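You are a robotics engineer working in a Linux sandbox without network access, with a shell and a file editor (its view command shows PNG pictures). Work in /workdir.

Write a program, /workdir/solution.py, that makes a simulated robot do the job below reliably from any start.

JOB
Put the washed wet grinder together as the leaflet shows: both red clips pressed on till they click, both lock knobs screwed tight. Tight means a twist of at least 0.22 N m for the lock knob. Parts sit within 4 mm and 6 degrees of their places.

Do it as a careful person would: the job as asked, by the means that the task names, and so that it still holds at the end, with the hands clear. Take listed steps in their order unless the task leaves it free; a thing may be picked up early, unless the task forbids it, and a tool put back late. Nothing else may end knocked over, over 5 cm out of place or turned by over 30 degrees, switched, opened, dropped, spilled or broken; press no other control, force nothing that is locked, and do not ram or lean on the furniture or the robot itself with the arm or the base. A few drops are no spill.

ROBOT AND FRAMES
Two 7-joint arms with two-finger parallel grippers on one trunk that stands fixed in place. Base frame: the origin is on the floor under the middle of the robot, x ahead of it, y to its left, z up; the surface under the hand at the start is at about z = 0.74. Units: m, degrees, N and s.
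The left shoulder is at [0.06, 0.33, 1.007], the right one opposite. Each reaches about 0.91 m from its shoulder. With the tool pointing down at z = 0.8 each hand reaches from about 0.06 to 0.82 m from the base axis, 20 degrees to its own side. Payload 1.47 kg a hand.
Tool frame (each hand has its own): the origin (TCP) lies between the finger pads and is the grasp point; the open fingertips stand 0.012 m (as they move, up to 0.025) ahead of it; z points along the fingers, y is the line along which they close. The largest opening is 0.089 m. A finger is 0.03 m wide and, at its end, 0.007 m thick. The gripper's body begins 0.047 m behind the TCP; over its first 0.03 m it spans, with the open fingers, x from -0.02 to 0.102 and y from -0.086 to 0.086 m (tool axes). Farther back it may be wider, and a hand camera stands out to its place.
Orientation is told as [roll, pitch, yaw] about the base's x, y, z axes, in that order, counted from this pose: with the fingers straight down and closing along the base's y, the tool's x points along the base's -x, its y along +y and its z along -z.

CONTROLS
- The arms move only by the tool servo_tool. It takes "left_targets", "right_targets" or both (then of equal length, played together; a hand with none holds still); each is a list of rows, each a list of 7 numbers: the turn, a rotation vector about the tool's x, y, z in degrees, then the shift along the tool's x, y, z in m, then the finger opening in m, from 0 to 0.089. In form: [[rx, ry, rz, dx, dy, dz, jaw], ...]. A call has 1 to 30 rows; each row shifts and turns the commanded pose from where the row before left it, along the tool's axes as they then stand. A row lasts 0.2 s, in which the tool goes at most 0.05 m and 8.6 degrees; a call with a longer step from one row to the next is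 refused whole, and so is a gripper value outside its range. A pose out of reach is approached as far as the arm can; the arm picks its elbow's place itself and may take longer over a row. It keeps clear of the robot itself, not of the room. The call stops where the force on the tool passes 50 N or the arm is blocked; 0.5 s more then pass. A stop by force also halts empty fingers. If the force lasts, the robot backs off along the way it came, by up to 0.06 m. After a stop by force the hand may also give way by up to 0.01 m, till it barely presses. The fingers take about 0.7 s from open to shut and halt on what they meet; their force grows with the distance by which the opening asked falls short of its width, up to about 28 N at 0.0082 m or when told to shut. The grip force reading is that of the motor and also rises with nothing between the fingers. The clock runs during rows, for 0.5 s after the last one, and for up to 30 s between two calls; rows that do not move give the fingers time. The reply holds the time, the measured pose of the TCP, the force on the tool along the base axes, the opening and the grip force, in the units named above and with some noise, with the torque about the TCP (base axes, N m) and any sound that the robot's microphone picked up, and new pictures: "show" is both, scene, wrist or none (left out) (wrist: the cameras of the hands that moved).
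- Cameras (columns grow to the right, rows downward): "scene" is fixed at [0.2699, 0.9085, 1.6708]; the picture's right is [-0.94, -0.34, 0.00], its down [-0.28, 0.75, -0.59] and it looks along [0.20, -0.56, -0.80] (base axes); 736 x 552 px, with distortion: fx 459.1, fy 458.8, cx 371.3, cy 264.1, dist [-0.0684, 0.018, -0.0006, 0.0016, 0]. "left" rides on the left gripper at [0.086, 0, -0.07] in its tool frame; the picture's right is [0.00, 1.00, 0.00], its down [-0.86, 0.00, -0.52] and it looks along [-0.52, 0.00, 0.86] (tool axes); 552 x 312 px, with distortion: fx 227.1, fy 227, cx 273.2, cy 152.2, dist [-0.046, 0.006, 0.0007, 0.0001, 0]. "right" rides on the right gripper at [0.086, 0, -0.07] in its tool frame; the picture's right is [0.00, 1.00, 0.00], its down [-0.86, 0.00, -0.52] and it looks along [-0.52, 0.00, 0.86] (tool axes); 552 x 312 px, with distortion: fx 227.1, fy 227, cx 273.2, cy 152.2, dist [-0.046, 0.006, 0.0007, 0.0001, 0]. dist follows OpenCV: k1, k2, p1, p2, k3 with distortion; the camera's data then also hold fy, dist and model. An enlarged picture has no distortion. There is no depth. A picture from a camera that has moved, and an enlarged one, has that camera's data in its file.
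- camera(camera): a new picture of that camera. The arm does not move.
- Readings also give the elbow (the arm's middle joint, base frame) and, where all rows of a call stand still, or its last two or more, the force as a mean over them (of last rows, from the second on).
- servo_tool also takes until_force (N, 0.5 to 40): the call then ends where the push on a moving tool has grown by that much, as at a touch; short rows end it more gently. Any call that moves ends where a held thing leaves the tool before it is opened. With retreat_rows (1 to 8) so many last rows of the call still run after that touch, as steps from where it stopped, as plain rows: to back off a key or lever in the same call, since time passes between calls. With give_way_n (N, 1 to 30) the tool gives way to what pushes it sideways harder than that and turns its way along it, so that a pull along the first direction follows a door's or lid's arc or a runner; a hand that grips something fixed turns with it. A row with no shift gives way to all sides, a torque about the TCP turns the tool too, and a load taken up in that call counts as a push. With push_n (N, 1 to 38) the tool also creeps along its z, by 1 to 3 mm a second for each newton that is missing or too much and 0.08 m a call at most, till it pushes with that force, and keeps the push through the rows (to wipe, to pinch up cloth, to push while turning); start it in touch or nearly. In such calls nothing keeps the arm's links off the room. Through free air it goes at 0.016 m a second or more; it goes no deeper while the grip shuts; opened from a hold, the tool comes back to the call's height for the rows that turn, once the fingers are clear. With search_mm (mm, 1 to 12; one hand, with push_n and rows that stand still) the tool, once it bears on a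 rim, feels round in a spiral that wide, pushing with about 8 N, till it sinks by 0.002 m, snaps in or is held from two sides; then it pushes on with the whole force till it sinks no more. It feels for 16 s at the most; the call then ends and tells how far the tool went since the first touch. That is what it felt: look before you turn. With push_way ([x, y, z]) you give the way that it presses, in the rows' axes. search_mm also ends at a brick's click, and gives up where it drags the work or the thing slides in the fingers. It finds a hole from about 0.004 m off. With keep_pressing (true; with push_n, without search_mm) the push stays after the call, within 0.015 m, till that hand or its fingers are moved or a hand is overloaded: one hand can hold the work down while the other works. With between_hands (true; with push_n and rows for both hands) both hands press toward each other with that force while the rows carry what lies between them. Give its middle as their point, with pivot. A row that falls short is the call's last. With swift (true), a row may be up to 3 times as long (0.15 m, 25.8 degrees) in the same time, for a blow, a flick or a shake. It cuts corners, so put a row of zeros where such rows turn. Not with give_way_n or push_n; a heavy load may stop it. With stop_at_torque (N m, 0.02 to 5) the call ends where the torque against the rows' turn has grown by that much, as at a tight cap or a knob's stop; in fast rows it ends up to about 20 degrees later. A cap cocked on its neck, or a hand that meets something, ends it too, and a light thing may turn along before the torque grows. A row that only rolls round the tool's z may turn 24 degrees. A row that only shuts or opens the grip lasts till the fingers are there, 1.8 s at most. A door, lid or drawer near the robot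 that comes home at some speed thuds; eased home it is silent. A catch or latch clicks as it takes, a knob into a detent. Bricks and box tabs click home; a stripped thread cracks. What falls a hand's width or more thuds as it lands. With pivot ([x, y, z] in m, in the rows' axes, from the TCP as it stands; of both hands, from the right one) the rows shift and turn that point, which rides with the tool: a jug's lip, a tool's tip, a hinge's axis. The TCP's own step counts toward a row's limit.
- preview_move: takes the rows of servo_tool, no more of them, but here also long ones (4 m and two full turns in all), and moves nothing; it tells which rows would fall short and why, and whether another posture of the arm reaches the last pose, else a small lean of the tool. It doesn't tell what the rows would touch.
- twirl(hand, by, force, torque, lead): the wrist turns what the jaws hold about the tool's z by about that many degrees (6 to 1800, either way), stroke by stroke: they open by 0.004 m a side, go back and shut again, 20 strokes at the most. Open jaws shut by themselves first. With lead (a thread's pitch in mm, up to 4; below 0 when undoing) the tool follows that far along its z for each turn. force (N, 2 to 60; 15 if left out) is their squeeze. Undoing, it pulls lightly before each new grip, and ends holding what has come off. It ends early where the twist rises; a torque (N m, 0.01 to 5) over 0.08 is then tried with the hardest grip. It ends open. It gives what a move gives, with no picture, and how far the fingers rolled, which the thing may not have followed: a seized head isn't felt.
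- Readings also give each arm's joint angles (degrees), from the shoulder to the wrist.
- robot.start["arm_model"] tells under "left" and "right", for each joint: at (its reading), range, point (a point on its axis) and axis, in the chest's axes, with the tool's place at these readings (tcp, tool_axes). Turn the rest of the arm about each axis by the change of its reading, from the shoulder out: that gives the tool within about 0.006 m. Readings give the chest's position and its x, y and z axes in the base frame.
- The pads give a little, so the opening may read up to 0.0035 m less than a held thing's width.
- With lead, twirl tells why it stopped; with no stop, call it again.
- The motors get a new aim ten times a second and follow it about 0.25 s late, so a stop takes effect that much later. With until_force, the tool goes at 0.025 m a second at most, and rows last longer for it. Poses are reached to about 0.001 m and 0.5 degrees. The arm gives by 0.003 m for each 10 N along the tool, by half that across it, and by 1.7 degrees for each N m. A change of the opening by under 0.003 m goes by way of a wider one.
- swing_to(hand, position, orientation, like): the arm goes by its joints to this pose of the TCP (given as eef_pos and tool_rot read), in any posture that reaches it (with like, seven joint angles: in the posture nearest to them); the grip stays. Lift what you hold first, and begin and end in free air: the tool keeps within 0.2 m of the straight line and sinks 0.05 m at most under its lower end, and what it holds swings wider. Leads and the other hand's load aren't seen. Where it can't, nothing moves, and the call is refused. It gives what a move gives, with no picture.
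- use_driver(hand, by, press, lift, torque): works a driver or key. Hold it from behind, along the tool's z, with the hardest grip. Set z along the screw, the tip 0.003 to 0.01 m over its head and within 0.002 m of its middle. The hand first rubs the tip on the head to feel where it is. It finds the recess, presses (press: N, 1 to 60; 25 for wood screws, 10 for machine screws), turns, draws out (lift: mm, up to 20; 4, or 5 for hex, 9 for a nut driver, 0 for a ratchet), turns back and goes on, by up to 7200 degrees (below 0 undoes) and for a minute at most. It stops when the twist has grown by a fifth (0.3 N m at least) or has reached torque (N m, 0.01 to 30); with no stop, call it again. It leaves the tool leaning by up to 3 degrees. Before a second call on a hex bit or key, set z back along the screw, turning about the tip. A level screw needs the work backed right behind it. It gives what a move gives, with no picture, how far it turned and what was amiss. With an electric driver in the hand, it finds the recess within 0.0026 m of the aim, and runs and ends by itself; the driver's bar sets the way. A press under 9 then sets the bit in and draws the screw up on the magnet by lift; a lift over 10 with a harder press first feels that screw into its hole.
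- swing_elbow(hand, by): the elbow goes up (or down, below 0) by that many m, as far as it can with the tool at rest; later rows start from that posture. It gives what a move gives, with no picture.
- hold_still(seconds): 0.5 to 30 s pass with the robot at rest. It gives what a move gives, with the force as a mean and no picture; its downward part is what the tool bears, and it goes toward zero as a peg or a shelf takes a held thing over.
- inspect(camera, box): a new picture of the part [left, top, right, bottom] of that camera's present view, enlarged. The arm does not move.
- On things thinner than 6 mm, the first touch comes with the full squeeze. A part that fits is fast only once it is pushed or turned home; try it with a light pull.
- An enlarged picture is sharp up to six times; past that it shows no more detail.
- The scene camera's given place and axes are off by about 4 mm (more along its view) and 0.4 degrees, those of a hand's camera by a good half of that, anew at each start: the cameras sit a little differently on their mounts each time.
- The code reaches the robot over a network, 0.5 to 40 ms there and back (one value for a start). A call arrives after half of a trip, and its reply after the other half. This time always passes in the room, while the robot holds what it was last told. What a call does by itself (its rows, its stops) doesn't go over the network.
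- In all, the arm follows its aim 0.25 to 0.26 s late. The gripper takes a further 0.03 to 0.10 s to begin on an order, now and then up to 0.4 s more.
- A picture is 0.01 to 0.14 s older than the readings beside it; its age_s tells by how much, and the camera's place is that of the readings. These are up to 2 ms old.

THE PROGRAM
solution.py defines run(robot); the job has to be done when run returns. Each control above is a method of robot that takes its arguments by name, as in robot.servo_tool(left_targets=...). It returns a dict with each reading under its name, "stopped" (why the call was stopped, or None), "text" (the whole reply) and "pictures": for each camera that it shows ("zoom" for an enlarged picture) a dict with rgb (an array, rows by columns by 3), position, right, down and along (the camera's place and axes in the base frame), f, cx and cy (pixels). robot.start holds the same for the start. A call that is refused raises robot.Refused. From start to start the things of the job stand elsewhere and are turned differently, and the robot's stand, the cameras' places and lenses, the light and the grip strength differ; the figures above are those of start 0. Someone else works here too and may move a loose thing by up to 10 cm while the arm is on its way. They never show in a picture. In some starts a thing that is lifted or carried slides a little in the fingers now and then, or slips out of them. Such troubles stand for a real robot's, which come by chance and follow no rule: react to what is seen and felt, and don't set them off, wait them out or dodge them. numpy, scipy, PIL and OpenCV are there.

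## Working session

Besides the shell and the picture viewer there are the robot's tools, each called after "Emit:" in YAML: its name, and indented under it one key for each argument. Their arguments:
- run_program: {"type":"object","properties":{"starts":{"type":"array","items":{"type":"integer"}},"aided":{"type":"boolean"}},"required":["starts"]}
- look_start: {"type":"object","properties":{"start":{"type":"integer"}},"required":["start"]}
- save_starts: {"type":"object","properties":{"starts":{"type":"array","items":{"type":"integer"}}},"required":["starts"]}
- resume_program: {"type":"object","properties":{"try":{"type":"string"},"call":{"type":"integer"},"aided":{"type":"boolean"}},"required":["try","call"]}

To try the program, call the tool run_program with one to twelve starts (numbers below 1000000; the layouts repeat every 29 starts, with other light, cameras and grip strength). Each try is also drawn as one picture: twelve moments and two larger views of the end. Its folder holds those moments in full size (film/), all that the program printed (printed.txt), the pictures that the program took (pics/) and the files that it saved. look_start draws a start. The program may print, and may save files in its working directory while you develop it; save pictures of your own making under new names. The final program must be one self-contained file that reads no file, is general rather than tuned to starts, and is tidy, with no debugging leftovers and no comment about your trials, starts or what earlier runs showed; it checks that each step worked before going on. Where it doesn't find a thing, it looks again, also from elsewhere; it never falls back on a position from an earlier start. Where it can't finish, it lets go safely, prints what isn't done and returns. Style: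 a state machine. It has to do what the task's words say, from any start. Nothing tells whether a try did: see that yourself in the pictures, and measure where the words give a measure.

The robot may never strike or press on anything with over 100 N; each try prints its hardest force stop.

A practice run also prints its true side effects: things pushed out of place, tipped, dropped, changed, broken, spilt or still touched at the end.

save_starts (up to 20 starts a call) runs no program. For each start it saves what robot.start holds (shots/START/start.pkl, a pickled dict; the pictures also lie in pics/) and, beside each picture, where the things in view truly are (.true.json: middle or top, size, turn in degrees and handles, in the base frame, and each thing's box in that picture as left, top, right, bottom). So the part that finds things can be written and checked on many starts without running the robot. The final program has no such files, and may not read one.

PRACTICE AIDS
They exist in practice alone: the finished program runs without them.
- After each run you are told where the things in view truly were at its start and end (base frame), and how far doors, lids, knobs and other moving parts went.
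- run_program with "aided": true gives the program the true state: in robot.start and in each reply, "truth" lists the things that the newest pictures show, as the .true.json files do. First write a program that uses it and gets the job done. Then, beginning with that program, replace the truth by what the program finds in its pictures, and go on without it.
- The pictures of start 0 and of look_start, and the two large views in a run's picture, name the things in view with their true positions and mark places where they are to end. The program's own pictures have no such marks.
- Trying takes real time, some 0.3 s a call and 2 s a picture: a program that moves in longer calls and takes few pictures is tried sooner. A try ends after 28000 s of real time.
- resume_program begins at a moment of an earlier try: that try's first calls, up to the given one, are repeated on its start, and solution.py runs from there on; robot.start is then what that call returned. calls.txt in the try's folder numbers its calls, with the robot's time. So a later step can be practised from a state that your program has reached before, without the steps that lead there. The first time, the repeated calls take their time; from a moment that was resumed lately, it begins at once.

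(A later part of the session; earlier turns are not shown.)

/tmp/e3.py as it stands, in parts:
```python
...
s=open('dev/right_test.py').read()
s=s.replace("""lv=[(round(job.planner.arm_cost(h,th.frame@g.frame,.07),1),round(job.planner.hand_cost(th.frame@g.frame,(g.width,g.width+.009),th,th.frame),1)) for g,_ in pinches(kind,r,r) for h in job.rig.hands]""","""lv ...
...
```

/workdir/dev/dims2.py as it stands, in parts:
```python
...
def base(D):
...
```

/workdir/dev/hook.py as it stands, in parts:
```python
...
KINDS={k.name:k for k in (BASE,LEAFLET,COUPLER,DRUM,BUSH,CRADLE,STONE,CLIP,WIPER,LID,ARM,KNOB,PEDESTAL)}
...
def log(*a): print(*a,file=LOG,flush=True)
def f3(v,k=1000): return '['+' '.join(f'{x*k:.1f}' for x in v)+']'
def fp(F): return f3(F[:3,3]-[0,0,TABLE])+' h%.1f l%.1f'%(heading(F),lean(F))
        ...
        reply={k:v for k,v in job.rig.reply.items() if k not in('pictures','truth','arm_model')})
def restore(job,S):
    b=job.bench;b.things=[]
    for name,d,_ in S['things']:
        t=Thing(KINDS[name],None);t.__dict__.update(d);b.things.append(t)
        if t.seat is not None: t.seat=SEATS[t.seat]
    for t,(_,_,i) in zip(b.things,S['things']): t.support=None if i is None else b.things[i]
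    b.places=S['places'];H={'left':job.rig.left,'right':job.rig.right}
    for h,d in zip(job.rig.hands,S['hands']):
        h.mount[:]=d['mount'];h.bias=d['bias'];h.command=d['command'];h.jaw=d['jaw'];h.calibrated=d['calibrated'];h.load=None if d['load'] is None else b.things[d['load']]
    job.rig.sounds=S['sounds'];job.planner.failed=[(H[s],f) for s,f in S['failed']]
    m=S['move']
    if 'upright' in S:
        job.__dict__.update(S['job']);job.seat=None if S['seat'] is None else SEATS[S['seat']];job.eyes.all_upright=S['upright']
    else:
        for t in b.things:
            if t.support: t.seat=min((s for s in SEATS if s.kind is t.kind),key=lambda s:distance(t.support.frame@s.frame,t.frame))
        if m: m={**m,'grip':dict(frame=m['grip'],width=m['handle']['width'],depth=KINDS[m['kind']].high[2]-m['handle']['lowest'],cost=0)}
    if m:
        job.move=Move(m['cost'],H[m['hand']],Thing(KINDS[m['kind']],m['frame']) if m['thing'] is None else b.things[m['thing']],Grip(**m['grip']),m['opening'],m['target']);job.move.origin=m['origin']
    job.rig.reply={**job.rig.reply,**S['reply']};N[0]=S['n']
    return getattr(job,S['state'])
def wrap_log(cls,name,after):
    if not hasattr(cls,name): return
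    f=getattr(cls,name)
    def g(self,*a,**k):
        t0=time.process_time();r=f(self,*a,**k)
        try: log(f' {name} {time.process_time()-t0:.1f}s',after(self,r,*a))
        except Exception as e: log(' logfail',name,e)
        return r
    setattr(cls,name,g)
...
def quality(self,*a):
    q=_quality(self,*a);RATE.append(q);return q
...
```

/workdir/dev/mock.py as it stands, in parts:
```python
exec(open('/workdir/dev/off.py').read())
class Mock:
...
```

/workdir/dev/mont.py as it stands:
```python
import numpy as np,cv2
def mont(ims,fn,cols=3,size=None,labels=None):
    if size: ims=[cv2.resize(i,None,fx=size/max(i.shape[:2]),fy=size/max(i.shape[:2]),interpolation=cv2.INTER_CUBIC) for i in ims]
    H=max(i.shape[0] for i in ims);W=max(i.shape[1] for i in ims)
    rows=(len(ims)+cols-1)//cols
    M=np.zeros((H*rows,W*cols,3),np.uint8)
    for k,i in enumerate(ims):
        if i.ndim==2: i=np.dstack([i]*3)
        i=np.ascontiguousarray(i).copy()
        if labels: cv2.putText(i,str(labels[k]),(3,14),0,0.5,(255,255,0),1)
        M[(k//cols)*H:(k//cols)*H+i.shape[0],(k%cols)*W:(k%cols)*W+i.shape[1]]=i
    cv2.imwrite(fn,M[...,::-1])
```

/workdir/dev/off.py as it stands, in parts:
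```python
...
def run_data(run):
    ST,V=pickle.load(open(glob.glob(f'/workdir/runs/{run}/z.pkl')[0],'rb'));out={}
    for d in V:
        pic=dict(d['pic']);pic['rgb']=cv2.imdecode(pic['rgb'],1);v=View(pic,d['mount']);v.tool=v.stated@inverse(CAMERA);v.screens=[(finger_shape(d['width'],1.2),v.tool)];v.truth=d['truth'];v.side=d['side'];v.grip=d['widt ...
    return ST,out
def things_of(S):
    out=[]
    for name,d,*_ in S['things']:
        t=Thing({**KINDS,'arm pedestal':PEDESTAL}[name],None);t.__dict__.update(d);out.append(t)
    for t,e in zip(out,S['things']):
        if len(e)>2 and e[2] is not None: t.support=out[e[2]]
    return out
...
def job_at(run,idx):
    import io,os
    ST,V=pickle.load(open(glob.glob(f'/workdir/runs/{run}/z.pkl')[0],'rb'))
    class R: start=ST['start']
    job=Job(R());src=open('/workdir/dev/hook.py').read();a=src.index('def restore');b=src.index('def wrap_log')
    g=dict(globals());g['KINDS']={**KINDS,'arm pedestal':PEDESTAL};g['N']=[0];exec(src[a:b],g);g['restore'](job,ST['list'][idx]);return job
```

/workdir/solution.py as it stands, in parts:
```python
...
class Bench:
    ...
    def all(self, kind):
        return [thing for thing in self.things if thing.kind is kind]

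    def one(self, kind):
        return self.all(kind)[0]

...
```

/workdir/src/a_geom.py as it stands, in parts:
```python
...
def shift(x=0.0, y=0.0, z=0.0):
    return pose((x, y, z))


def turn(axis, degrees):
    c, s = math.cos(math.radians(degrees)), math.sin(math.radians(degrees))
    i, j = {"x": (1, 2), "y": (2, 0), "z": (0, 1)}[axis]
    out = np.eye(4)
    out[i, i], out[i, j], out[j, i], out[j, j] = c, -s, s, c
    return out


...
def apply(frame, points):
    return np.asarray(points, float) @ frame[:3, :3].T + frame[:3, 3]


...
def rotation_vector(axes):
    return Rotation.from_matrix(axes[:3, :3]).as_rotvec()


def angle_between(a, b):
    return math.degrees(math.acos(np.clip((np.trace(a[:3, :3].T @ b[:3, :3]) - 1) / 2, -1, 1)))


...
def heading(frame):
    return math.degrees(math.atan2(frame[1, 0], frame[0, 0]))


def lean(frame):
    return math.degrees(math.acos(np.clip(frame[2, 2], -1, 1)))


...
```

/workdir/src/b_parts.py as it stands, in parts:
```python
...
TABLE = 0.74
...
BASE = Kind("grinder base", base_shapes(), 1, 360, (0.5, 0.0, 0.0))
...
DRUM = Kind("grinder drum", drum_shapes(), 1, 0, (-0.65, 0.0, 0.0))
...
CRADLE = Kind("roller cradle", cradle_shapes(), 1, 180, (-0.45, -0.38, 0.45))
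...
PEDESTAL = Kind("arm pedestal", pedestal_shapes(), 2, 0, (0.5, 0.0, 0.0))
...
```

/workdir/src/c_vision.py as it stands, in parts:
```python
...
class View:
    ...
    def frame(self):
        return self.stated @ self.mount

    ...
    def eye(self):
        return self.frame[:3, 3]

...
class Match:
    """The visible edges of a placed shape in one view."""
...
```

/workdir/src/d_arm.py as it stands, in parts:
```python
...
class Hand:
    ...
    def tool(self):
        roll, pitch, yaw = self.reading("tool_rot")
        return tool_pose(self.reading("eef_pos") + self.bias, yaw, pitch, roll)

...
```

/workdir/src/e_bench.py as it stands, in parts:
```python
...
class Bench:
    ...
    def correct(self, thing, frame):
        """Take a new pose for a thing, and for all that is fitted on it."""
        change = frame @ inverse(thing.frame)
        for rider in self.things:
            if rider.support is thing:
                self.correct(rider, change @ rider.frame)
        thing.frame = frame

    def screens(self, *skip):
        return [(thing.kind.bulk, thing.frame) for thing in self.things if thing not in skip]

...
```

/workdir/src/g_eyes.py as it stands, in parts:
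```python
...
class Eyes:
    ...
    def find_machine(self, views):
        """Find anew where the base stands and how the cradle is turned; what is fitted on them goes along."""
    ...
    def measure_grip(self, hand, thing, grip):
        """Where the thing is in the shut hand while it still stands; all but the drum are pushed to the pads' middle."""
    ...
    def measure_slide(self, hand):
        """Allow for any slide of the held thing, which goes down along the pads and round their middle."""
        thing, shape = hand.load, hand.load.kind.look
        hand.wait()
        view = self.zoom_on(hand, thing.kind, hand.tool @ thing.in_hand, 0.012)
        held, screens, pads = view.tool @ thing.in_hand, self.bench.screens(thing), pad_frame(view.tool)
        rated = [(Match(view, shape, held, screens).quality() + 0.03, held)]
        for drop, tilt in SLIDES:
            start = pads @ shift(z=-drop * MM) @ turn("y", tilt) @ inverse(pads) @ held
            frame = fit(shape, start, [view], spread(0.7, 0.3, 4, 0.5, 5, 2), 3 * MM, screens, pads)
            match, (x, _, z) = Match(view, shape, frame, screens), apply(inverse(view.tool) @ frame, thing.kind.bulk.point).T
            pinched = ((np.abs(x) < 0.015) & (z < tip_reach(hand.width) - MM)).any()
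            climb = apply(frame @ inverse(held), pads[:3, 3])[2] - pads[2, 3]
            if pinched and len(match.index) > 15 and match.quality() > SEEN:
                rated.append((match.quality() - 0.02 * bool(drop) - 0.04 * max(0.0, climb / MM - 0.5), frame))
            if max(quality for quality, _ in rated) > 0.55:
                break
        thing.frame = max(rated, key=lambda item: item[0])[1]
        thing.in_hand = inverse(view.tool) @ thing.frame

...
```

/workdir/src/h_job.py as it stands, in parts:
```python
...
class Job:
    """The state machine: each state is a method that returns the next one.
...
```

```bash
cd /workdir; export OMP_NUM_THREADS=1 OPENBLAS_NUM_THREADS=1; cat > dev/grip_test.py <<'E'
exec(open('/workdir/dev/off.py').read())
def f3(v,k=1000): return '['+' '.join(f'{x*k:.1f}' for x in v)+']'
def fd(F): return f3(F[:3,3])+f3(np.degrees(rotation_vector(F)),1)
for run in sys.argv[1:]:
    ST,V=run_data(run);L=ST['list']
    class R: start=ST['start']
    src=open('/workdir/dev/hook.py').read();g=dict(globals());g['KINDS']={**KINDS,'arm pedestal':PEDESTAL};g['N']=[0];exec(src[src.index('def restore'):src.index('def wrap_log')],g)
    for i,S in enumerate(L[:-5]):
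        if [s['state'] for s in L[i:i+5]]!=['take','lift','carry','align','insert']: continue
        job=Job(R());g['restore'](job,S);mv=job.move;h=mv.hand;t=mv.thing
        if t.kind is DRUM: continue
        job.rig.reply={**job.rig.reply,**L[i+1]['reply']};h.wait=lambda *a:None
        def use(n):
            v=V[n];job.eyes.zoom_on=lambda *a:v
        old=[[d for nm,d,_ in L[k]['things'] if d['in_hand'] is not None and nm==t.kind.name and d['seat'] is None] for k in (i+1,i+4)]
        old=[L[k]['things'][L[k]['move']['thing']][1]['in_hand'] for k in (i+1,i+4)]
        use(L[i+1]['n']);job.eyes.measure_grip(h,t,mv.grip);h.load=t;a=t.in_hand
        for k in (i+2,i+3):
            n=min(n for n in V if n>L[k]['n']);use(n);job.rig.reply={**job.rig.reply,**L[k+1]['reply']}
            h.bias=h.bias+V[n].tool[:3,3]-h.tool[:3,3]
            job.eyes.measure_slide(h)
        b=t.in_hand;q=Match(V[n],t.kind.look,V[n].tool@b,job.bench.screens(t)).quality();q0=Match(V[n],t.kind.look,V[n].tool@old[1],job.bench.screens(t)).quality()
        mid=lambda F:apply(F,t.kind.middle)
        d=mid(b)-mid(old[1]);flag='<<<' if np.abs(d).max()>0.0005 or angle_between(b,old[1])>1.5 else ''
        print(run[-2:],i,t.kind.name[-6:],'grip',f3(mid(a)-mid(old[0])),'final',f3(d),'%.1f'%angle_between(b,old[1]),'q %.2f/%.2f'%(q,q0),flag,flush=True)
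E
python3 dev/grip_test.py 025_start35 025_start39 025_start29 025_start31 2>&1 | tail -70
```

```text
35 4 oupler grip [0.0 0.0 0.0] final [0.0 0.0 0.0] 0.5 q 0.80/0.80 
35 25 e bush grip [-0.1 -0.3 0.0] final [-0.1 -0.3 0.0] 1.0 q 0.77/0.77 
35 35 cradle grip [-0.0 -0.0 0.0] final [-0.0 -0.0 0.0] 0.5 q 0.74/0.74 
35 53  stone grip [-0.0 -0.1 0.0] final [0.0 -0.0 -0.0] 0.5 q 0.53/0.53 
35 71  stone grip [-0.0 -0.0 0.0] final [-0.0 -0.0 0.0] 0.5 q 0.55/0.55 
35 81 d clip grip [0.0 1.7 -0.0] final [0.2 2.1 -0.1] 1.3 q 0.90/0.70 <<<
35 126 d clip grip [-0.0 -0.3 -0.0] final [-0.0 -0.3 0.0] 0.5 q 0.92/0.92 
35 137 d clip grip [-0.0 -0.5 -0.0] final [-0.0 -0.5 -0.0] 0.5 q 0.91/0.89 
35 148  wiper grip [-0.0 -0.0 -0.0] final [-0.0 -0.0 -0.0] 0.5 q 0.82/0.82 
35 158  wiper grip [-0.0 -0.1 0.0] final [-0.0 -0.1 0.0] 0.7 q 0.58/0.57 
35 168 um lid grip [-0.0 -0.0 0.0] final [-0.0 -0.0 0.0] 0.8 q 0.72/0.71 
35 178 ck arm grip [-0.0 0.0 -0.0] final [-0.0 0.0 -0.0] 0.5 q 0.90/0.90 
35 188 k knob grip [-0.0 0.0 -0.0] final [-0.0 0.0 -0.0] 0.5 q 0.63/0.63 
35 199 k knob grip [0.0 -0.0 -0.0] final [0.0 0.0 -0.0] 0.5 q 0.66/0.65 
39 4 oupler grip [0.0 0.0 -0.0] final [0.0 0.0 -0.0] 0.5 q 0.73/0.73 
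39 25 e bush grip [0.0 0.0 -0.0] final [-1.2 -0.1 1.1] 1.4 q 0.67/0.71 <<<
39 35 cradle grip [-0.0 0.0 -0.0] final [-0.0 0.0 -0.0] 0.5 q 0.70/0.70 
39 45  stone grip [0.0 0.0 -0.0] final [0.0 0.0 -0.0] 0.5 q 0.56/0.56 
39 55  stone grip [0.0 0.0 -0.0] final [0.0 0.0 -0.0] 0.5 q 0.51/0.50 
39 65 d clip grip [-0.0 -0.6 0.0] final [-0.0 -0.6 0.0] 0.5 q 0.92/0.91 <<<
39 82 d clip grip [-0.1 1.7 -0.0] final [-3.6 2.6 3.8] 3.2 q 0.89/0.85 <<<
39 135 d clip grip [-0.1 -0.2 0.0] final [-0.1 -0.2 0.1] 0.5 q 0.88/0.89 
39 152  wiper grip [-0.0 -0.1 -0.0] final [0.0 -0.1 -0.1] 0.5 q 0.51/0.51 
39 164  wiper grip [-0.0 -0.0 -0.0] final [0.0 -0.0 -0.0] 0.5 q 0.75/0.75 
39 174  wiper grip [-0.0 -0.1 0.0] final [-0.0 -0.1 0.0] 0.5 q 0.52/0.51 
39 184 um lid grip [0.0 -0.0 0.0] final [0.0 -0.0 0.0] 1.0 q 0.76/0.77 
39 194 ck arm grip [-0.1 0.1 -0.0] final [-0.1 0.1 -0.0] 0.5 q 0.84/0.84 
39 206 k knob grip [0.0 -0.1 -0.0] final [-0.2 0.1 0.3] 0.9 q 0.66/0.66 
39 225 k knob grip [-0.0 -0.2 0.0] final [0.1 -0.0 -0.1] 0.8 q 0.70/0.70 
29 4 oupler grip [0.0 -0.0 -0.0] final [0.0 -0.0 -0.0] 0.5 q 0.74/0.74 
29 28 e bush grip [-0.0 -0.0 0.0] final [-0.0 -0.0 0.0] 0.5 q 0.77/0.77 
29 38 cradle grip [-0.0 0.0 -0.0] final [-0.0 0.0 -0.0] 0.5 q 0.74/0.74 
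29 48  stone grip [-0.0 -0.0 -0.0] final [-0.0 -0.0 -0.0] 0.5 q 0.50/0.50 
29 66  stone grip [-0.0 -0.0 0.0] final [-0.0 -0.0 -0.0] 0.5 q 0.52/0.52 
29 76 d clip grip [-0.0 0.1 0.0] final [-0.0 0.1 0.0] 0.5 q 0.91/0.91 
29 95 d clip grip [-0.0 -0.3 0.0] final [-0.0 -0.1 0.1] 0.5 q 0.80/0.80 
29 106  wiper grip [-0.0 -0.1 -0.0] final [0.0 -0.1 -0.0] 0.5 q 0.55/0.55 
29 116  wiper grip [0.0 -0.0 -0.0] final [0.0 -0.0 -0.0] 0.5 q 0.77/0.77 
29 126 um lid grip [0.0 -0.0 0.0] final [0.0 -0.0 0.0] 0.5 q 0.80/0.79 
29 136 ck arm grip [-0.2 0.0 -0.0] final [-0.2 0.0 0.0] 0.5 q 0.84/0.85 
29 146 k knob grip [0.0 0.0 -0.0] final [0.0 0.0 -0.0] 0.9 q 0.59/0.59 
29 157 k knob grip [0.0 -0.1 -0.0] final [0.0 -0.1 -0.0] 0.6 q 0.62/0.60 
31 11 oupler grip [0.0 0.0 -0.0] final [0.0 0.0 -0.0] 0.5 q 0.75/0.75 
31 32 e bush grip [0.0 -0.1 0.0] final [0.0 -0.1 0.0] 2.6 q 0.73/0.74 <<<
31 42 cradle grip [0.0 -0.0 0.0] final [0.0 -0.0 0.0] 0.5 q 0.68/0.68 
31 52  stone grip [0.0 0.0 0.0] final [0.0 0.0 0.0] 0.5 q 0.54/0.54 
31 70  stone grip [-0.0 -0.1 0.0] final [-0.0 -0.0 0.0] 0.5 q 0.58/0.58 
31 80 d clip grip [-0.0 -0.3 0.0] final [0.0 -0.3 0.0] 0.5 q 0.88/0.88 
31 91 d clip grip [0.0 -0.5 0.0] final [-0.1 -0.1 0.1] 0.5 q 0.82/0.81 
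31 102  wiper grip [-0.0 -0.2 0.0] final [0.0 -0.1 -0.1] 0.5 q 0.55/0.55 
31 122  wiper grip [-0.1 -0.2 -0.0] final [-0.1 -0.0 -0.1] 1.5 q 0.54/0.57 
31 132 um lid grip [0.0 -0.0 -0.0] final [0.0 -0.0 -0.0] 0.6 q 0.68/0.68 
31 142 ck arm grip [-0.2 -0.1 -0.0] final [-0.2 -0.0 0.0] 0.5 q 0.86/0.86 
31 154 k knob grip [-0.0 0.1 -0.0] final [-0.0 0.1 -0.0] 0.6 q 0.73/0.74 
31 165 k knob grip [-0.0 0.0 -0.0] final [-0.0 0.0 -0.0] 0.6 q 0.70/0.71 
```

```bash
cd /workdir; export OMP_NUM_THREADS=1 OPENBLAS_NUM_THREADS=1; cat dev/lg.sh dev/sum.sh; W=210 dev/lg.sh 025_start39 25 31; (python3 dev/grip_test.py 025_start33 025_start34 025_start36 025_start37 025_start40 2>&1 | grep '<<<')
```

```text
#!/bin/bash
# lg.sh run [from] [to] : compact log
sed -e 's/\(left\|right\) joints allow a turn about the tool.s z of: \[[^]]*\]//' -e 's/the force on the tool changed by as much as was asked.*/FORCE/' -e "${T:-s/ T\[[^]]*\]//}" -e "${Q:-s/ Q\[[^]]*\]//}" /workdir/runs/$1/log.txt | sed -n "${2:-1},${3:-\$}p" | cut -c1-${W:-220}
#!/bin/bash
# sum.sh run : one block per part
grep -E "PLAN|SETBACK|ERROR|Error|measure_|shortfall|left at|heard|twirl|calibrate .*s " /workdir/runs/$1/log.txt | sed -e 's/ T\[[^]]*\]//' -e 's/ Q\[[^]]*\]//' -e 's/ [0-9.]*s / /' -e 's/measure_//' -e 's/ l0.0 tilt/ t/' -e 's/ l0.0//g' | cut -c1-${W:-170}
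 sight_closely 0.2s green wiper 0.70 q0.70 m0.5 s0.96 [534.0 770.7 -0.0] h-89.9 l0.0 
 scan 5.0s ['lock arm', 'lock knob', 'roller stone']
  24 t44 servo l n9  p[607.8 585.6 346.8] F[-0.1 -0.3 0.1] w89.0 g0 
  25 t45 servo l n1  p[607.4 585.7 347.0] F[0.0 0.6 -0.4] w89.0 g0 
  26 t46 servo l n1  p[607.4 585.7 347.1] F[-0.1 0.1 0.2] w89.0 g0 
 refine_leaflet 0.5s ['[721.8 226.9 0.0] h-86.9 l0.0 ']
 sight_closely 0.3s lock knob 0.07 q0.23 m3.0 s0.77 [815.8 910.9 0.0] h-3.9 l0.0 
33 25 e bush grip [0.0 -0.0 -0.0] final [0.0 -0.0 -0.0] 1.8 q 0.74/0.75 <<<
36 80 d clip grip [0.0 0.3 -0.0] final [0.1 0.3 -0.1] 2.5 q 0.89/0.86 <<<
36 102  wiper grip [-0.0 -0.1 0.0] final [-0.2 -0.6 -0.3] 1.4 q 0.84/0.86 <<<
40 82 d clip grip [0.0 0.6 0.0] final [0.0 0.6 -0.0] 0.5 q 0.90/0.90 <<<
```

```bash
cd /workdir; export OMP_NUM_THREADS=1 OPENBLAS_NUM_THREADS=1; grep -n -A34 "PLAN.*bush" runs/025_start39/log.txt | grep -E "measure|shortfall|PLAN|force" | cut -c1-230 | head -20;  grep -E "PLAN|measure_(slide|grip)|shortfall" runs/025_start39/log.txt | grep -A7 "PLAN.*bush" | cut -c1-200; cat /tmp/plan.out
```

```text
215: PLAN 7s white bush right cost 5.9 pitch 12  from [267.4 366.1 -0.0] h2.6 l0.0 to [449.4 229.5 114.2] h-30.0 l0.0
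224-  197 t429 servo r n12 {'until_force': 7} p[261.9 363.5 52.0] F[-0.3 -0.8 0.2] T[1.0 1.0 -2.0] w40.3 g0 Q[63.7 59.3 22.1 61.1 -32.7 56.6 58.5] 
228-  200 t435 servo r n6 {'until_force': 7} p[262.2 364.5 31.4] F[-0.7 -0.3 -0.4] T[1.0 -3.0 -2.0] w40.3 g0 Q[64.0 61.3 21.4 60.8 -33.2 54.8 58.9] 
231- measure_grip 0.1s [266.1 366.5 0.0] h2.6 l0.0 
237- measure_slide 0.2s [0.67 0.72 0.72] slide [0.9 0.4 1.3][0.2 -0.3 -0.2] at [450.2 229.1 223.3] h-29.9 l0.4 
239-  211 t462 servo r n10 {'until_force': 7} p[445.0 230.0 209.4] F[0.0 -0.6 -0.5] T[1.0 1.0 -1.0] w21.4 g28 Q[45.7 40.8 21.1 66.1 -25.2 70.6 68.5] 
242- measure_slide 0.2s [0.71 0.71 0.71] slide [-0.0 -0.0 0.0][0.0 0.0 -0.0] at [450.5 230.0 178.5] h-29.9 l0.4 
244- measure_support 0.3s [0.7  0.43 0.69 0.47] [449.0 228.5 87.9] h-90.0 l0.0 
246-  217 t473 servo r n2 {'until_force': 7} p[444.1 228.0 200.8] F[0.7 0.4 0.4] T[-2.0 1.0 1.0] w21.4 g28 Q[45.4 40.4 21.0 68.2 -25.3 69.0 68.9] 
247-  218 t475 servo r n1 {'until_force': 7} p[443.7 227.6 196.8] F[-0.2 -0.1 0.5] T[0.0 2.0 -2.0] w21.4 g28 Q[45.4 40.7 21.0 68.2 -25.2 69.0 68.9] 
248-  219 t476 servo r n2 {'until_force': 7} p[443.0 227.5 192.4] F[1.2 0.1 0.0] T[-1.0 3.0 -1.0] w21.4 g28 Q[45.4 40.8 20.9 68.7 -25.3 68.5 69.1] 
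249-  220 t483 servo r n28 {'until_force': 6} p[442.9 228.2 145.8] F[1.1 0.0 0.2] T[-2.0 -6.0 1.0] w21.4 g28 Q[45.3 42.6 19.8 73.4 -26.4 62.1 71.0] stopped in row 27 (right hand): the force on the tool changed by as much as was as
 PLAN 7s white bush right cost 5.9 pitch 12  from [267.4 366.1 -0.0] h2.6 l0.0 to [449.4 229.5 114.2] h-30.0 l0.0
 measure_grip 0.1s [266.1 366.5 0.0] h2.6 l0.0 
 measure_slide 0.2s [0.67 0.72 0.72] slide [0.9 0.4 1.3][0.2 -0.3 -0.2] at [450.2 229.1 223.3] h-29.9 l0.4 
 measure_slide 0.2s [0.71 0.71 0.71] slide [-0.0 -0.0 0.0][0.0 0.0 -0.0] at [450.5 230.0 178.5] h-29.9 l0.4 
 shortfall 0.3
 PLAN 1s roller cradle left cost 0.0 pitch 0  from [286.3 -127.2 0.0] h97.4 l0.0 to [449.0 228.5 120.9] h90.0 l0.0
 measure_grip 0.2s [287.2 -127.0 -0.1] h97.1 l0.1 
 measure_slide 0.3s [0.69 0.69 0.69] slide [-0.0 0.0 0.0][0.0 -0.0 -0.0] at [449.8 229.4 216.9] h90.0 l0.4 
0 54 s: coupler l 1.8 | drum l 0.7 | bush l 5.0 | cradle l 0.2 | stone r 4.0 | stone RELAY r 5.1 | stone l 2.5 | clip l 3.9 p12 | clip RELAY r 8.1 p12 | clip l 3.0 p12 | wiper l 1.5 | wiper l 2.8 | lid l 0.3 | arm r 1.5 | knob l 0.6 | knob r 2.5
1 60 s: coupler r 3.3 | drum l 0.5 | bush r 5.9 p12 | cradle l 0.0 | stone l 2.6 | stone RELAY r 5.1 | stone l 2.5 | clip r 7.8 p24 | clip RELAY l 8.5 p24 | clip r 3.7 | wiper l 1.6 | wiper l 1.6 | lid l 0.3 | arm r 1.6 | knob r 2.3 | knob RELAY l 5.5 p12 | knob r 2.1
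2 58 s: coupler l 3.5 | drum l 0.7 | bush l 3.6 | cradle l 0.8 p12 | stone r 4.0 | stone RELAY l 6.9 p12 | stone l 2.5 | clip l 2.0 | clip l 5.2 p24 | wiper l 1.6 | wiper RELAY l 4.3 | wiper l 1.8 | lid l 0.3 | arm r 1.8 | knob r 2.1 | knob r 2.1
3 60 s: coupler l 1.9 | drum l 0.6 | bush l 3.6 | cradle l 0.0 | stone RELAY r 5.0 | stone l 2.5 | stone RELAY r 5.4 | stone l 2.7 | clip l 2.0 | clip RELAY r 5.2 | clip l 2.0 | wiper l 1.6 | wiper l 1.7 | lid l 0.3 | arm r 3.2 p24 | knob r 2.1 | knob r 3.6
```

```bash
cd /workdir; export OMP_NUM_THREADS=1 OPENBLAS_NUM_THREADS=1; sed -i 's|climb / MM - 0.5|climb / MM - 1.5|' src/g_eyes.py; python3 dev/grip_test.py 025_start39 2>&1 | grep '<<<'
cat > /tmp/v.py <<'E'
exec(open('/workdir/dev/off.py').read())
def f3(v,k=1000): return '['+' '.join(f'{x*k:.1f}' for x in v)+']'
def fp(F): return f3(F[:3,3]-[0,0,TABLE])+' h%.1f l%.1f'%(heading(F),lean(F))
for run,lo in (('025_start38',699),('025_start40',300),('025_start31',300),('025_start34',100)):
    ST,V=run_data(run);L=ST['list']
    wide=[n for n,v in V.items() if n>lo and v.lens_wide] if False else [n for n,v in V.items() if n>lo and v.f<300]
    seen=0
    for n in wide:
        idx=max(i for i,S in enumerate(L) if S['n']<=n);job=job_at(run,idx);base=job.bench.one(BASE);v=V[n]
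        m=Match(v,BASE.look,base.frame,[])
        along=v.frame[:3,2];c=v.eye+along*(TABLE+0.1-v.eye[2])/along[2]
        if np.linalg.norm((c-base.middle)[:2])>0.2: continue
        cr=[t for t in job.bench.all(CRADLE) if t.support]
        if run[-2:]!='38':
            true=base.frame.copy();ct=cr and cr[0].frame.copy()
            job.bench.correct(base,shift(0.03,-0.02)@base.frame@turn('z',6))
            if cr: job.bench.correct(cr[0],cr[0].frame@turn('z',25))
        t0=time.time();before=base.frame.copy();job.eyes.find_machine([v])
        print(run,n,idx,fp(before),'->',fp(base.frame),'true',fp(true) if run[-2:]!='38' else '', cr and ('cradle %.1f'%heading(cr[0].frame), run[-2:]!='38' and '%.1f'%heading(ct)),'%.1fs'%(time.time()-t0),flush=True)
        seen+=1
        if seen>3: break
E
grep -n "class View" -A32 src/c_vision.py | head -60
```

```text
39 65 d clip grip [-0.0 -0.6 0.0] final [-0.0 -0.6 0.0] 0.5 q 0.92/0.91 <<<
39 82 d clip grip [-0.1 1.7 -0.0] final [-3.6 2.6 3.8] 3.2 q 0.89/0.85 <<<
9:class View:
10-    """A picture with its camera; the mount's correction is shared by all views of that camera."""
11-
12-    def __init__(self, picture, mount):
13-        self.rgb = picture["rgb"]
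14-        self.height, self.width = self.rgb.shape[:2]
15-        self.focal = float(picture["f"]), float(picture.get("fy", picture["f"]))
16-        self.centre = float(picture["cx"]), float(picture["cy"])
17-        self.lens = [float(value) for value in picture.get("dist", [0.0] * 5)]
18-        axes = np.c_[picture["right"], picture["down"], picture["along"]]
19-        self.stated = pose(picture["position"], Rotation.from_matrix(axes).as_matrix())
20-        self.mount = mount
21-        self.screens = []
22-        self.smoothed, self.fields = {}, {}
23-
24-    @property
25-    def frame(self):
26-        return self.stated @ self.mount
27-
28-    @property
29-    def eye(self):
30-        return self.frame[:3, 3]
31-
32-    def pixel_size(self, point):
33-        return max(apply(inverse(self.frame), point)[2], 0.02) / self.focal[0]
34-
35-    def pixels(self, x, y, z):
36-        z = np.maximum(z, 1e-3)
37-        x, y = x / z, y / z
38-        if any(self.lens):
39-            k1, k2, p1, p2, k3 = self.lens
40-            r2 = np.minimum(x * x + y * y, 4.0)
41-            gain = 1 + r2 * (k1 + r2 * (k2 + r2 * k3)) + 2 * (p1 * y + p2 * x)
```

```bash
cd /workdir; export OMP_NUM_THREADS=1 OPENBLAS_NUM_THREADS=1; sed -i 's/wide=.*/wide=[n for n,v in V.items() if n>lo and any(v.lens)]/' /tmp/v.py; python3 /tmp/v.py 2>&1 | tail -20
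```

```text
(no output)
```

```bash
cd /workdir; sed -n 42,400p src/c_vision.py
```

```text
            x, y = x * gain + p2 * r2, y * gain + p1 * r2
        return x * self.focal[0] + self.centre[0], y * self.focal[1] + self.centre[1]

    def project(self, points):
        return np.stack(self.pixels(*np.moveaxis(apply(inverse(self.frame), points), -1, 0)), -1).clip(-9e3, 9e3)

    def ahead(self, points):
        return points[(points - self.eye) @ self.frame[:3, 2] > 0.01]

    def inside(self, pixels, border=2.0):
        return ((pixels >= border) & (pixels <= [self.width - 1 - border, self.height - 1 - border])).all(-1)

    def screened(self, points, screens=()):
        """Which points are hidden by the fingers or by other things."""
        hidden = np.zeros(len(points), bool)
        for shape, frame in itertools.chain(self.screens, screens):
            back = inverse(frame)
            hidden |= shape.hides(apply(back, points), apply(back, self.eye))
        return hidden

    def silhouette(self, placed):
        """The pixels that (shape, frame) pairs cover."""
        mask = np.zeros((self.height, self.width), np.uint8)
        for shape, frame in placed:
            for corners in shape.corners:
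                points = self.ahead(apply(frame, corners))
                if len(points) > 2:
                    hull = cv2.convexHull(np.round(8 * self.project(points)).astype(np.int32))
                    cv2.fillConvexPoly(mask, hull, 1, shift=3)
        return mask

    def image(self, blur):
        if blur not in self.smoothed:
            self.smoothed[blur] = cv2.GaussianBlur(self.rgb.astype(np.float32), (0, 0), blur)
        return self.smoothed[blur]

    def edge_field(self, scale):
        """The edges' directions (as doubled angles), spread over about `scale` pixels."""
        scale = 2 ** max(0, round(math.log2(scale)))
        if scale not in self.fields:
            image = np.log(self.image(0.5 * scale) + 20)
            across, down = (cv2.Sobel(image, cv2.CV_32F, *order) * scale / 8 for order in ((1, 0), (0, 1)))
            field = np.dstack([(across ** 2 - down ** 2).mean(2), (2 * across * down).mean(2)])
            field /= np.linalg.norm(field, axis=2, keepdims=True) + 0.035 ** 2
            self.fields[scale] = cv2.GaussianBlur(field, (0, 0), 0.6 * scale)
        return self.fields[scale]

    def edge_offsets(self, pixels, normals, contrast, reach):
        """Offset along each normal to the likeliest edge within about `reach` pixels, and its strength."""
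        scale = 2 ** max(0, round(math.log2(reach / 3)))
        step = 0.5 * scale
        offsets = np.arange(-math.ceil(2.5 * reach / step) - 2, math.ceil(2.5 * reach / step) + 3) * step
        along = np.c_[-normals[:, 1], normals[:, 0]] * scale
        line = pixels[:, None] + offsets[None, :, None] * normals[:, None]
        profile = sum(lookup(self.image(0.7 * scale), line + k * along[:, None]) for k in (-1.5, 0, 1.5)) / 3
        change = profile[:, 2:] - profile[:, :-2]
        slope = np.linalg.norm(change, axis=2) * (change.sum(2) * contrast[:, None] >= 0)
        level = cv2.blur(profile.mean(2), (7, 1))[:, 2:-2]
        left, middle, right = slope[:, :-2], slope[:, 1:-1], slope[:, 2:]
        strength = middle / (1.0 + 0.02 * level)
        merit = ((middle >= left) & (middle > right)) * strength / (strength + 3) * np.exp(
            -0.5 * (offsets[2:-2] / reach) ** 2)
        best = np.arange(len(pixels)), merit.argmax(1)
        bend = np.minimum(left[best] - 2 * middle[best] + right[best], -1e-6)
        fine = np.clip(0.5 * (left[best] - right[best]) / bend, -0.5, 0.5)
        return offsets[2:-2][best[1]] + fine * step, strength[best] * (merit[best] > 0)


def lookup(image, pixels, border=cv2.BORDER_REPLICATE):
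    return cv2.remap(image, pixels.astype(np.float32), None, cv2.INTER_LINEAR, borderMode=border)


class Match:
    """The visible edges of a placed shape in one view."""

    def __init__(self, view, shape, frame, screens=(), whole=False):
        self.view, self.shape = view, shape
        self.index = index = shape.seen_edges(apply(inverse(frame), view.eye))
        if not whole:
            points = apply(frame, shape.point[index])
            keep = view.inside(view.project(points), 4)
            self.index = index[keep][~view.screened(points[keep], screens)]
        self.share = len(self.index) / max(len(index), 1)
        self.move(frame)

    def move(self, frame):
        self.points = apply(frame, self.shape.point[self.index])
        self.pixels = self.view.project(self.points)
        ahead = self.points + 0.2 * MM * self.shape.tangent[self.index] @ frame[:3, :3].T
        along = unit(self.view.project(ahead) - self.pixels)
        self.normals = np.c_[-along[:, 1], along[:, 0]]
        self.grain = self.view.pixel_size(self.points.mean(0) if len(self.index) else frame[:3, 3])

    def equations(self, reach):
        """For each sample: the offset to the picture's edge, its weight, and how it follows a shift of the point."""
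        reach = max(1.2, reach / self.grain)
        offset, strength = self.view.edge_offsets(self.pixels, self.normals, self.shape.contrast[self.index], reach)
        weight = np.clip((strength - 0.6) / 2.0, 0, 1) / (1 + (offset / (0.7 * reach)) ** 2) ** 2
        gradient = np.stack([((self.view.project(self.points + step) - self.pixels) * self.normals).sum(1)
                             for step in np.eye(3) * 1e-5], 1) / 1e-5
        return offset, weight / (0.7 ** 2 + (0.35 * MM / self.grain) ** 2), gradient

    def likeness(self, field, columns, rows):
        """How well the picture's edges run like the shape's, for each row of places of the samples."""
        x, y = self.normals.T
        seen = cv2.remap(field, columns.astype(np.float32, copy=False), rows.astype(np.float32, copy=False),
                         cv2.INTER_LINEAR)
        return seen.reshape(len(seen), -1) @ np.float32([x * x - y * y, 2 * x * y]).T.ravel() / len(x)

    def quality(self, blur=0.5 * MM):
        if len(self.index) < 8:
            return 0.0
        return float(self.likeness(self.view.edge_field(blur / self.grain), *self.pixels.T[:, None])[0])


def agreement(kind, frame, views, screens):
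    """How well the views bear out that a part stands at this pose, from 0 to 1."""
    matches = [Match(view, kind.look, frame, screens) for view in views]
    return float(np.median([match.quality() for match in matches if len(match.index) >= 8] or [0.0]))


def evidence(kind, frame, views, screens, blur=0.5 * MM):
    """Like agreement, but a pose that accounts for more edges counts for more."""
    matches = [Match(view, kind.look, frame, screens) for view in views]
    return sum(len(match.index) * (match.quality(blur) - 0.25) for match in matches)


def spread(x, y, z, about_x, about_y, about_z):
    """How unsure a pose is: mm along and degrees about three axes."""
    return np.r_[np.array([x, y, z]) * MM, np.radians([about_x, about_y, about_z])] + 1e-7


def fit(shape, start, views, unsure, reach, screens=(), about=None, mount_unsure=None):
    """Move a shape from `start` till its edges lie on the pictures'; `unsure` is told in the frame `about`.

    With `mount_unsure`, the camera's mount is corrected along the way."""
    about = pose(start[:3, 3]) if about is None else about
    prior = 1 / np.r_[unsure, spread(0, 0, 0, 0, 0, 0) if mount_unsure is None else mount_unsure] ** 2
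    mount, mount_start = views[0].mount, views[0].mount.copy()
    state, frame = np.zeros(12), start
    for count, width in enumerate(np.r_[np.geomspace(reach, 0.35 * MM, 8), 0.35 * MM]):
        if count % 3 == 0:
            matches = [match for view in views if len((match := Match(view, shape, frame, screens)).index) > 3]
        normal, pull = np.diag(prior), -prior * state
        for match in matches:
            match.move(frame)
            offset, weight, gradient = match.equations(width)
            rows = np.hstack([sign * np.c_[gradient @ at[:3, :3], cross(match.points - at[:3, 3], gradient) @ at[:3, :3]]
                              for sign, at in ((1, about @ shift(*state[:3])), (-1, match.view.frame))])
            normal, pull = normal + rows.T @ (rows * weight[:, None]), pull + rows.T @ (weight * offset)
        state += np.linalg.solve(normal, pull)
        frame = about @ pose(state[:3], rotation(state[3:6])) @ inverse(about) @ start
        if mount_unsure is not None:
            mount[:] = mount_start @ pose(state[6:9], rotation(state[9:]))
    return frame


def grid(half, step):
    """Level offsets within a square."""
    line = np.arange(-math.ceil(half / step), math.ceil(half / step) + 1) * step
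    return np.stack(np.meshgrid(line, line, [0.0], indexing="ij"), -1)[:, :, 0]


def sweep_edges(view, shape, frames, offsets, step, covered, whole=True):
    """For each frame, the offset at which the shape's edges agree best with the picture: (score, frame), best first."""
    field = view.edge_field(step / view.pixel_size(frames[0][:3, 3])) * (1 - covered)[..., None]
    shifts = np.ascontiguousarray((offsets @ view.frame[:3, :3]).T[..., None], np.float32)
    found = []
    for frame in frames:
        match = Match(view, shape, frame, whole=whole)
        match.index = match.index[np.linspace(0, len(match.index) - 1, 40).astype(int)]
        match.move(frame)
        local = np.ascontiguousarray(apply(inverse(view.frame), match.points).T[:, None], np.float32)
        scores = match.likeness(field, *view.pixels(*(local + shifts)))
        found.append((float(scores.max()), shift(*offsets[scores.argmax()]) @ frame))
    return sorted(found, key=lambda item: -item[0])


def fit_coarsely(shape, frame, views, unsure):
    """Shift the shape and the camera's mount so that they account for where each view shows the shape."""
    rows, seen = [], []
    for view in views:
        found = sweep_edges(view, shape, [frame], grid(0.021, 1.5 * MM).reshape(-1, 3), 1.5 * MM,
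                            view.silhouette(view.screens), whole=False)[0][1]
        ray = view.frame[:3, 2]
        rows.append((np.eye(3) - np.outer(ray, UP) / ray[2])[:2] @ np.c_[np.eye(3)[:, :2], -view.frame[:3, :2]])
        seen.append(found[:2, 3] - frame[:2, 3])
    rows, seen = np.concatenate(rows), np.concatenate(seen)
    weight = np.ones(len(seen))
    for _ in range(8):
        prior = np.diag((MM / np.r_[unsure[:2], 4 * MM, 4 * MM]) ** 2)
        state = np.linalg.solve(rows.T @ (rows * weight[:, None]) + prior, rows.T @ (weight * seen))
        weight = 1 / (1 + ((rows @ state - seen) / (1.5 * MM)) ** 2)
    views[0].mount[:] = views[0].mount @ shift(*state[2:])
    return shift(*state[:2]) @ frame


def tints(colours):
    logs = np.log(np.asarray(colours, np.float32) + 8)
    return np.stack([logs.mean(-1), logs[..., 0] - logs[..., 1], logs[..., 2] - logs[..., 1]], -1)


def tint_misfit(view, kind, frame, covered):
    """How far the colour within the part's outline is from its own, in units of the usual scatter."""
    outline = view.silhouette([(kind.bulk if kind in (DRUM, LID) else kind.look, frame)])
    width = max(1, round(2 * MM / view.pixel_size(frame[:3, 3])))
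    inner, near, far = (change(outline, np.ones((2 * steps * width + 1,) * 2, np.uint8))
                        for change, steps in ((cv2.erode, 1), (cv2.dilate, 2), (cv2.dilate, 9)))
    inner, around = inner > covered, (far > near) > covered
    if inner.sum() < 3 or around.sum() < 3:
        return 9.0
    seen = tints(np.percentile(view.rgb[inner], 75 if kind is BUSH else 50, 0)) - tints(np.median(view.rgb[around], 0))
    colourful = np.linalg.norm(kind.tint[1:])
    return float(np.linalg.norm((seen - kind.tint) / [0.25, *[0.06 + 0.25 * colourful] * 2]))


def blobs(view, kind, centre, half, covered, count):
    """Places near the centre, at its height, that stand out from their surroundings in the part's colour."""
    places = centre + grid(half, 2.5 * MM)
    pixels = view.project(places)
    free = lookup(1 - covered, pixels, cv2.BORDER_CONSTANT).astype(np.float32)
    free *= places[..., 0] > NEAREST
    colours = lookup(view.image(0.7), pixels)
    colours = tints(cv2.dilate(colours, np.ones((3, 3))) if kind.tint[0] > 0 else colours) * free[..., None]
    size = min(kind.radius, 0.05) / (2.5 * MM)
    weight = cv2.GaussianBlur(free, (0, 0), 0.4 * size)
    colours = cv2.GaussianBlur(colours, (0, 0), 0.4 * size) / (weight[..., None] + 1e-3) * np.float32([1, 3, 3])
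    way, merits = unit(kind.tint * [1, 3, 3]), []
    for step in np.round(circle(1.5 * size * (1.5 if kind is CRADLE else 1), count=8)).astype(int):
        contrast = colours - np.roll(colours, step, (0, 1))
        along = contrast @ way
        merit = along - 0.6 * np.linalg.norm(contrast - along[..., None] * way, axis=2)
        merits.append(np.where(np.roll(weight, step, (0, 1)) > 0.3, merit, 0.3 * (kind.tint * [1, 3, 3]) @ way))
    merit = np.sort(merits, 0)[1:4].mean(0) * (free > 0.5)
    peaks = (merit == cv2.dilate(merit, np.ones((2 * int(size) + 1,) * 2))) & (merit > 0.12 * (kind.tint * [1, 3, 3]) @ way)
    return places[peaks][np.argsort(-merit[peaks])[:count]]


def outlines(view, kind, centre, half, covered, count):
    """Places near the centre where the picture's edges run like those of an upright round part."""
    tile, step = 0.05, 2 * MM
    places = centre + grid(half, 2 * tile).reshape(-1, 3)
    found = [sweep_edges(view, kind.look, [shift(*place)], grid(tile, step).reshape(-1, 3), step, covered)[0]
             for place in places[view.inside(view.project(places), -25) & (places[:, 0] > NEAREST - tile)]]
    return [frame[:3, 3] for score, frame in sorted(found, key=lambda item: -item[0])[:count] if score > 0.25]


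class Sighting:
    """A guess at a part's pose, fitted to a view and marked by how well the view bears it out."""

    def __init__(self, view, kind, frame, reach, screens):
        self.view, self.kind = view, kind
        pivot = pose(apply(frame, kind.middle))
        self.frame = fit(kind.look, frame, [view], spread(8, 8, 0, 0, 0, 10), reach, screens, pivot)
        self.line = apply(inverse(view.frame) @ self.frame, kind.middle)
        match = Match(view, kind.look, self.frame, screens)
        self.share, self.quality = match.share, match.quality()
        self.misfit = tint_misfit(view, kind, self.frame, view.silhouette(screens + view.screens))
        off_colour = np.clip(0.1 * (self.misfit - 1.5), 0.0, 0.2 if kind in LARGE else 1.0)
        self.score = self.quality - off_colour - 0.5 * max(0.0, 0.8 - self.share)


def turned(kind, place, angles, rest=UPRIGHT[0]):
    """Poses of a part with its middle over the place, which is on the surface that it rests on."""
    middle = apply(rest, kind.middle) * [1, 1, 0]
    return [shift(*place) @ turn("z", angle) @ shift(*-middle) @ rest for angle in angles]


def reversed_about(frame, point):
    """The pose turned half round the upright through one of its points."""
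    pivot = pose(apply(frame, point))
    return pivot @ turn("z", 180) @ inverse(pivot) @ frame


def distinct(found, count):
    """The best of the (score, frame) pairs that are turned well apart."""
    kept = []
    for score, frame in found:
        if score > max(0.12, 0.6 * found[0][0]) and all(angle_between(frame, other) > 25 for other in kept):
            kept.append(frame)
    return kept[:count]


def sight_near(view, kind, place, half, screens, rests=UPRIGHT):
    """The likeliest poses of a part that rests within `half` of the place."""
    covered = view.silhouette(screens + view.screens)
    step = max(2 * MM, kind.radius / 20, half / 8)
    angles = np.arange(0, kind.period or 1, 1.3 * math.degrees(step / kind.radius))
    frames = [frame for rest in rests
              for frame in turned(kind, place, angles if rest[2, 2] ** 2 > 0.9 else np.arange(0, 360, 10), rest)]
    found = sweep_edges(view, kind.look, frames, grid(half, step).reshape(-1, 3), step, covered)
    return best_first([Sighting(view, kind, frame, step, screens) for frame in distinct(found, 2 + len(rests))])


def sightings(view, kind, centre, half, screens, rests=UPRIGHT):
    """The likeliest poses of parts of a kind that rest within `half` of the centre, at the centre's height."""
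    covered = view.silhouette(screens + view.screens)
    if kind in SMALL:
        height = UP * min(kind.middle[2], 0.02)
        places = list(blobs(view, kind, centre + height, half, covered, kind.count + 4) - height)
        if not kind.period:
            places += [place for place in outlines(view, kind, centre, half, covered, kind.count + 2)
                       if all(np.linalg.norm(place - other) > 0.006 for other in places)]
        near = max(0.008 if len(rests) == 1 else 0.016, 0.4 * kind.radius)
        return best_first([sighting for place in places
                           for sighting in sight_near(view, kind, place, near, screens, rests)[:1]])
    step = 10 * MM
    offsets = grid(half, step).reshape(-1, 3)
    offsets = offsets[view.inside(view.project(centre + offsets), -20) & (centre[0] + offsets[:, 0] > NEAREST)]
    if not len(offsets):
        return []
    angles = np.arange(-130, -50, 4) if kind is LEAFLET else np.arange(0, kind.period or 1, 15 if kind is BASE else 8)
    found = []
    for frame in distinct(sweep_edges(view, kind.look, turned(kind, centre, angles), offsets, step, covered), 2):
        frames = [frame @ turn("z", angle) for angle in (np.arange(-12, 13, 2) if kind.period else [0])]
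        frame = sweep_edges(view, kind.look, frames, grid(0.02, 4 * MM).reshape(-1, 3), 4 * MM, covered)[0][1]
        found.append(Sighting(view, kind, frame, 4 * MM, screens))
    return best_first(found)


def best_first(found):
    return sorted(found, key=lambda sighting: -sighting.score)
```

```bash
cd /workdir; export OMP_NUM_THREADS=1 OPENBLAS_NUM_THREADS=1; cat > /tmp/w.py <<'E'
exec(open('/workdir/dev/off.py').read())
for run in ('025_start38','025_start40','025_start31','025_start34','025_start36'):
    ST,V=run_data(run);L=ST['list'];out=[]
    for n,v in V.items():
        if any(v.lens) and n>60:
            idx=max(i for i,S in enumerate(L) if S['n']<=n);th=things_of(L[idx]);b=[t for t in th if t.kind is BASE]
            if b: out.append((n,round(Match(v,BASE.look,b[0].frame,[]).share,2)))
    print(run,out)
E
python3 /tmp/w.py
```

```text
025_start38 [(217, 0.27)]
025_start40 [(316, 0.55)]
025_start31 [(132, 0.29)]
025_start34 [(158, 0.47), (171, 0.21), (181, 0.28), (185, 0.4), (194, 0.0), (207, 0.29), (223, 0.02), (241, 0.47), (256, 0.2), (273, 0.29), (289, 0.02), (306, 0.47), (321, 0.21), (331, 0.28), (335, 0.4), (340, 0.0), (353, 0.3), (369, 0.02), (377, 0.03), (382, 0.2), (395, 0.47), (409, 0.21), (427, 0.29), (443, 0.02), (459, 0.46), (473, 0.21), (815, 0.06)]
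025_start36 [(198, 0.48)]
```

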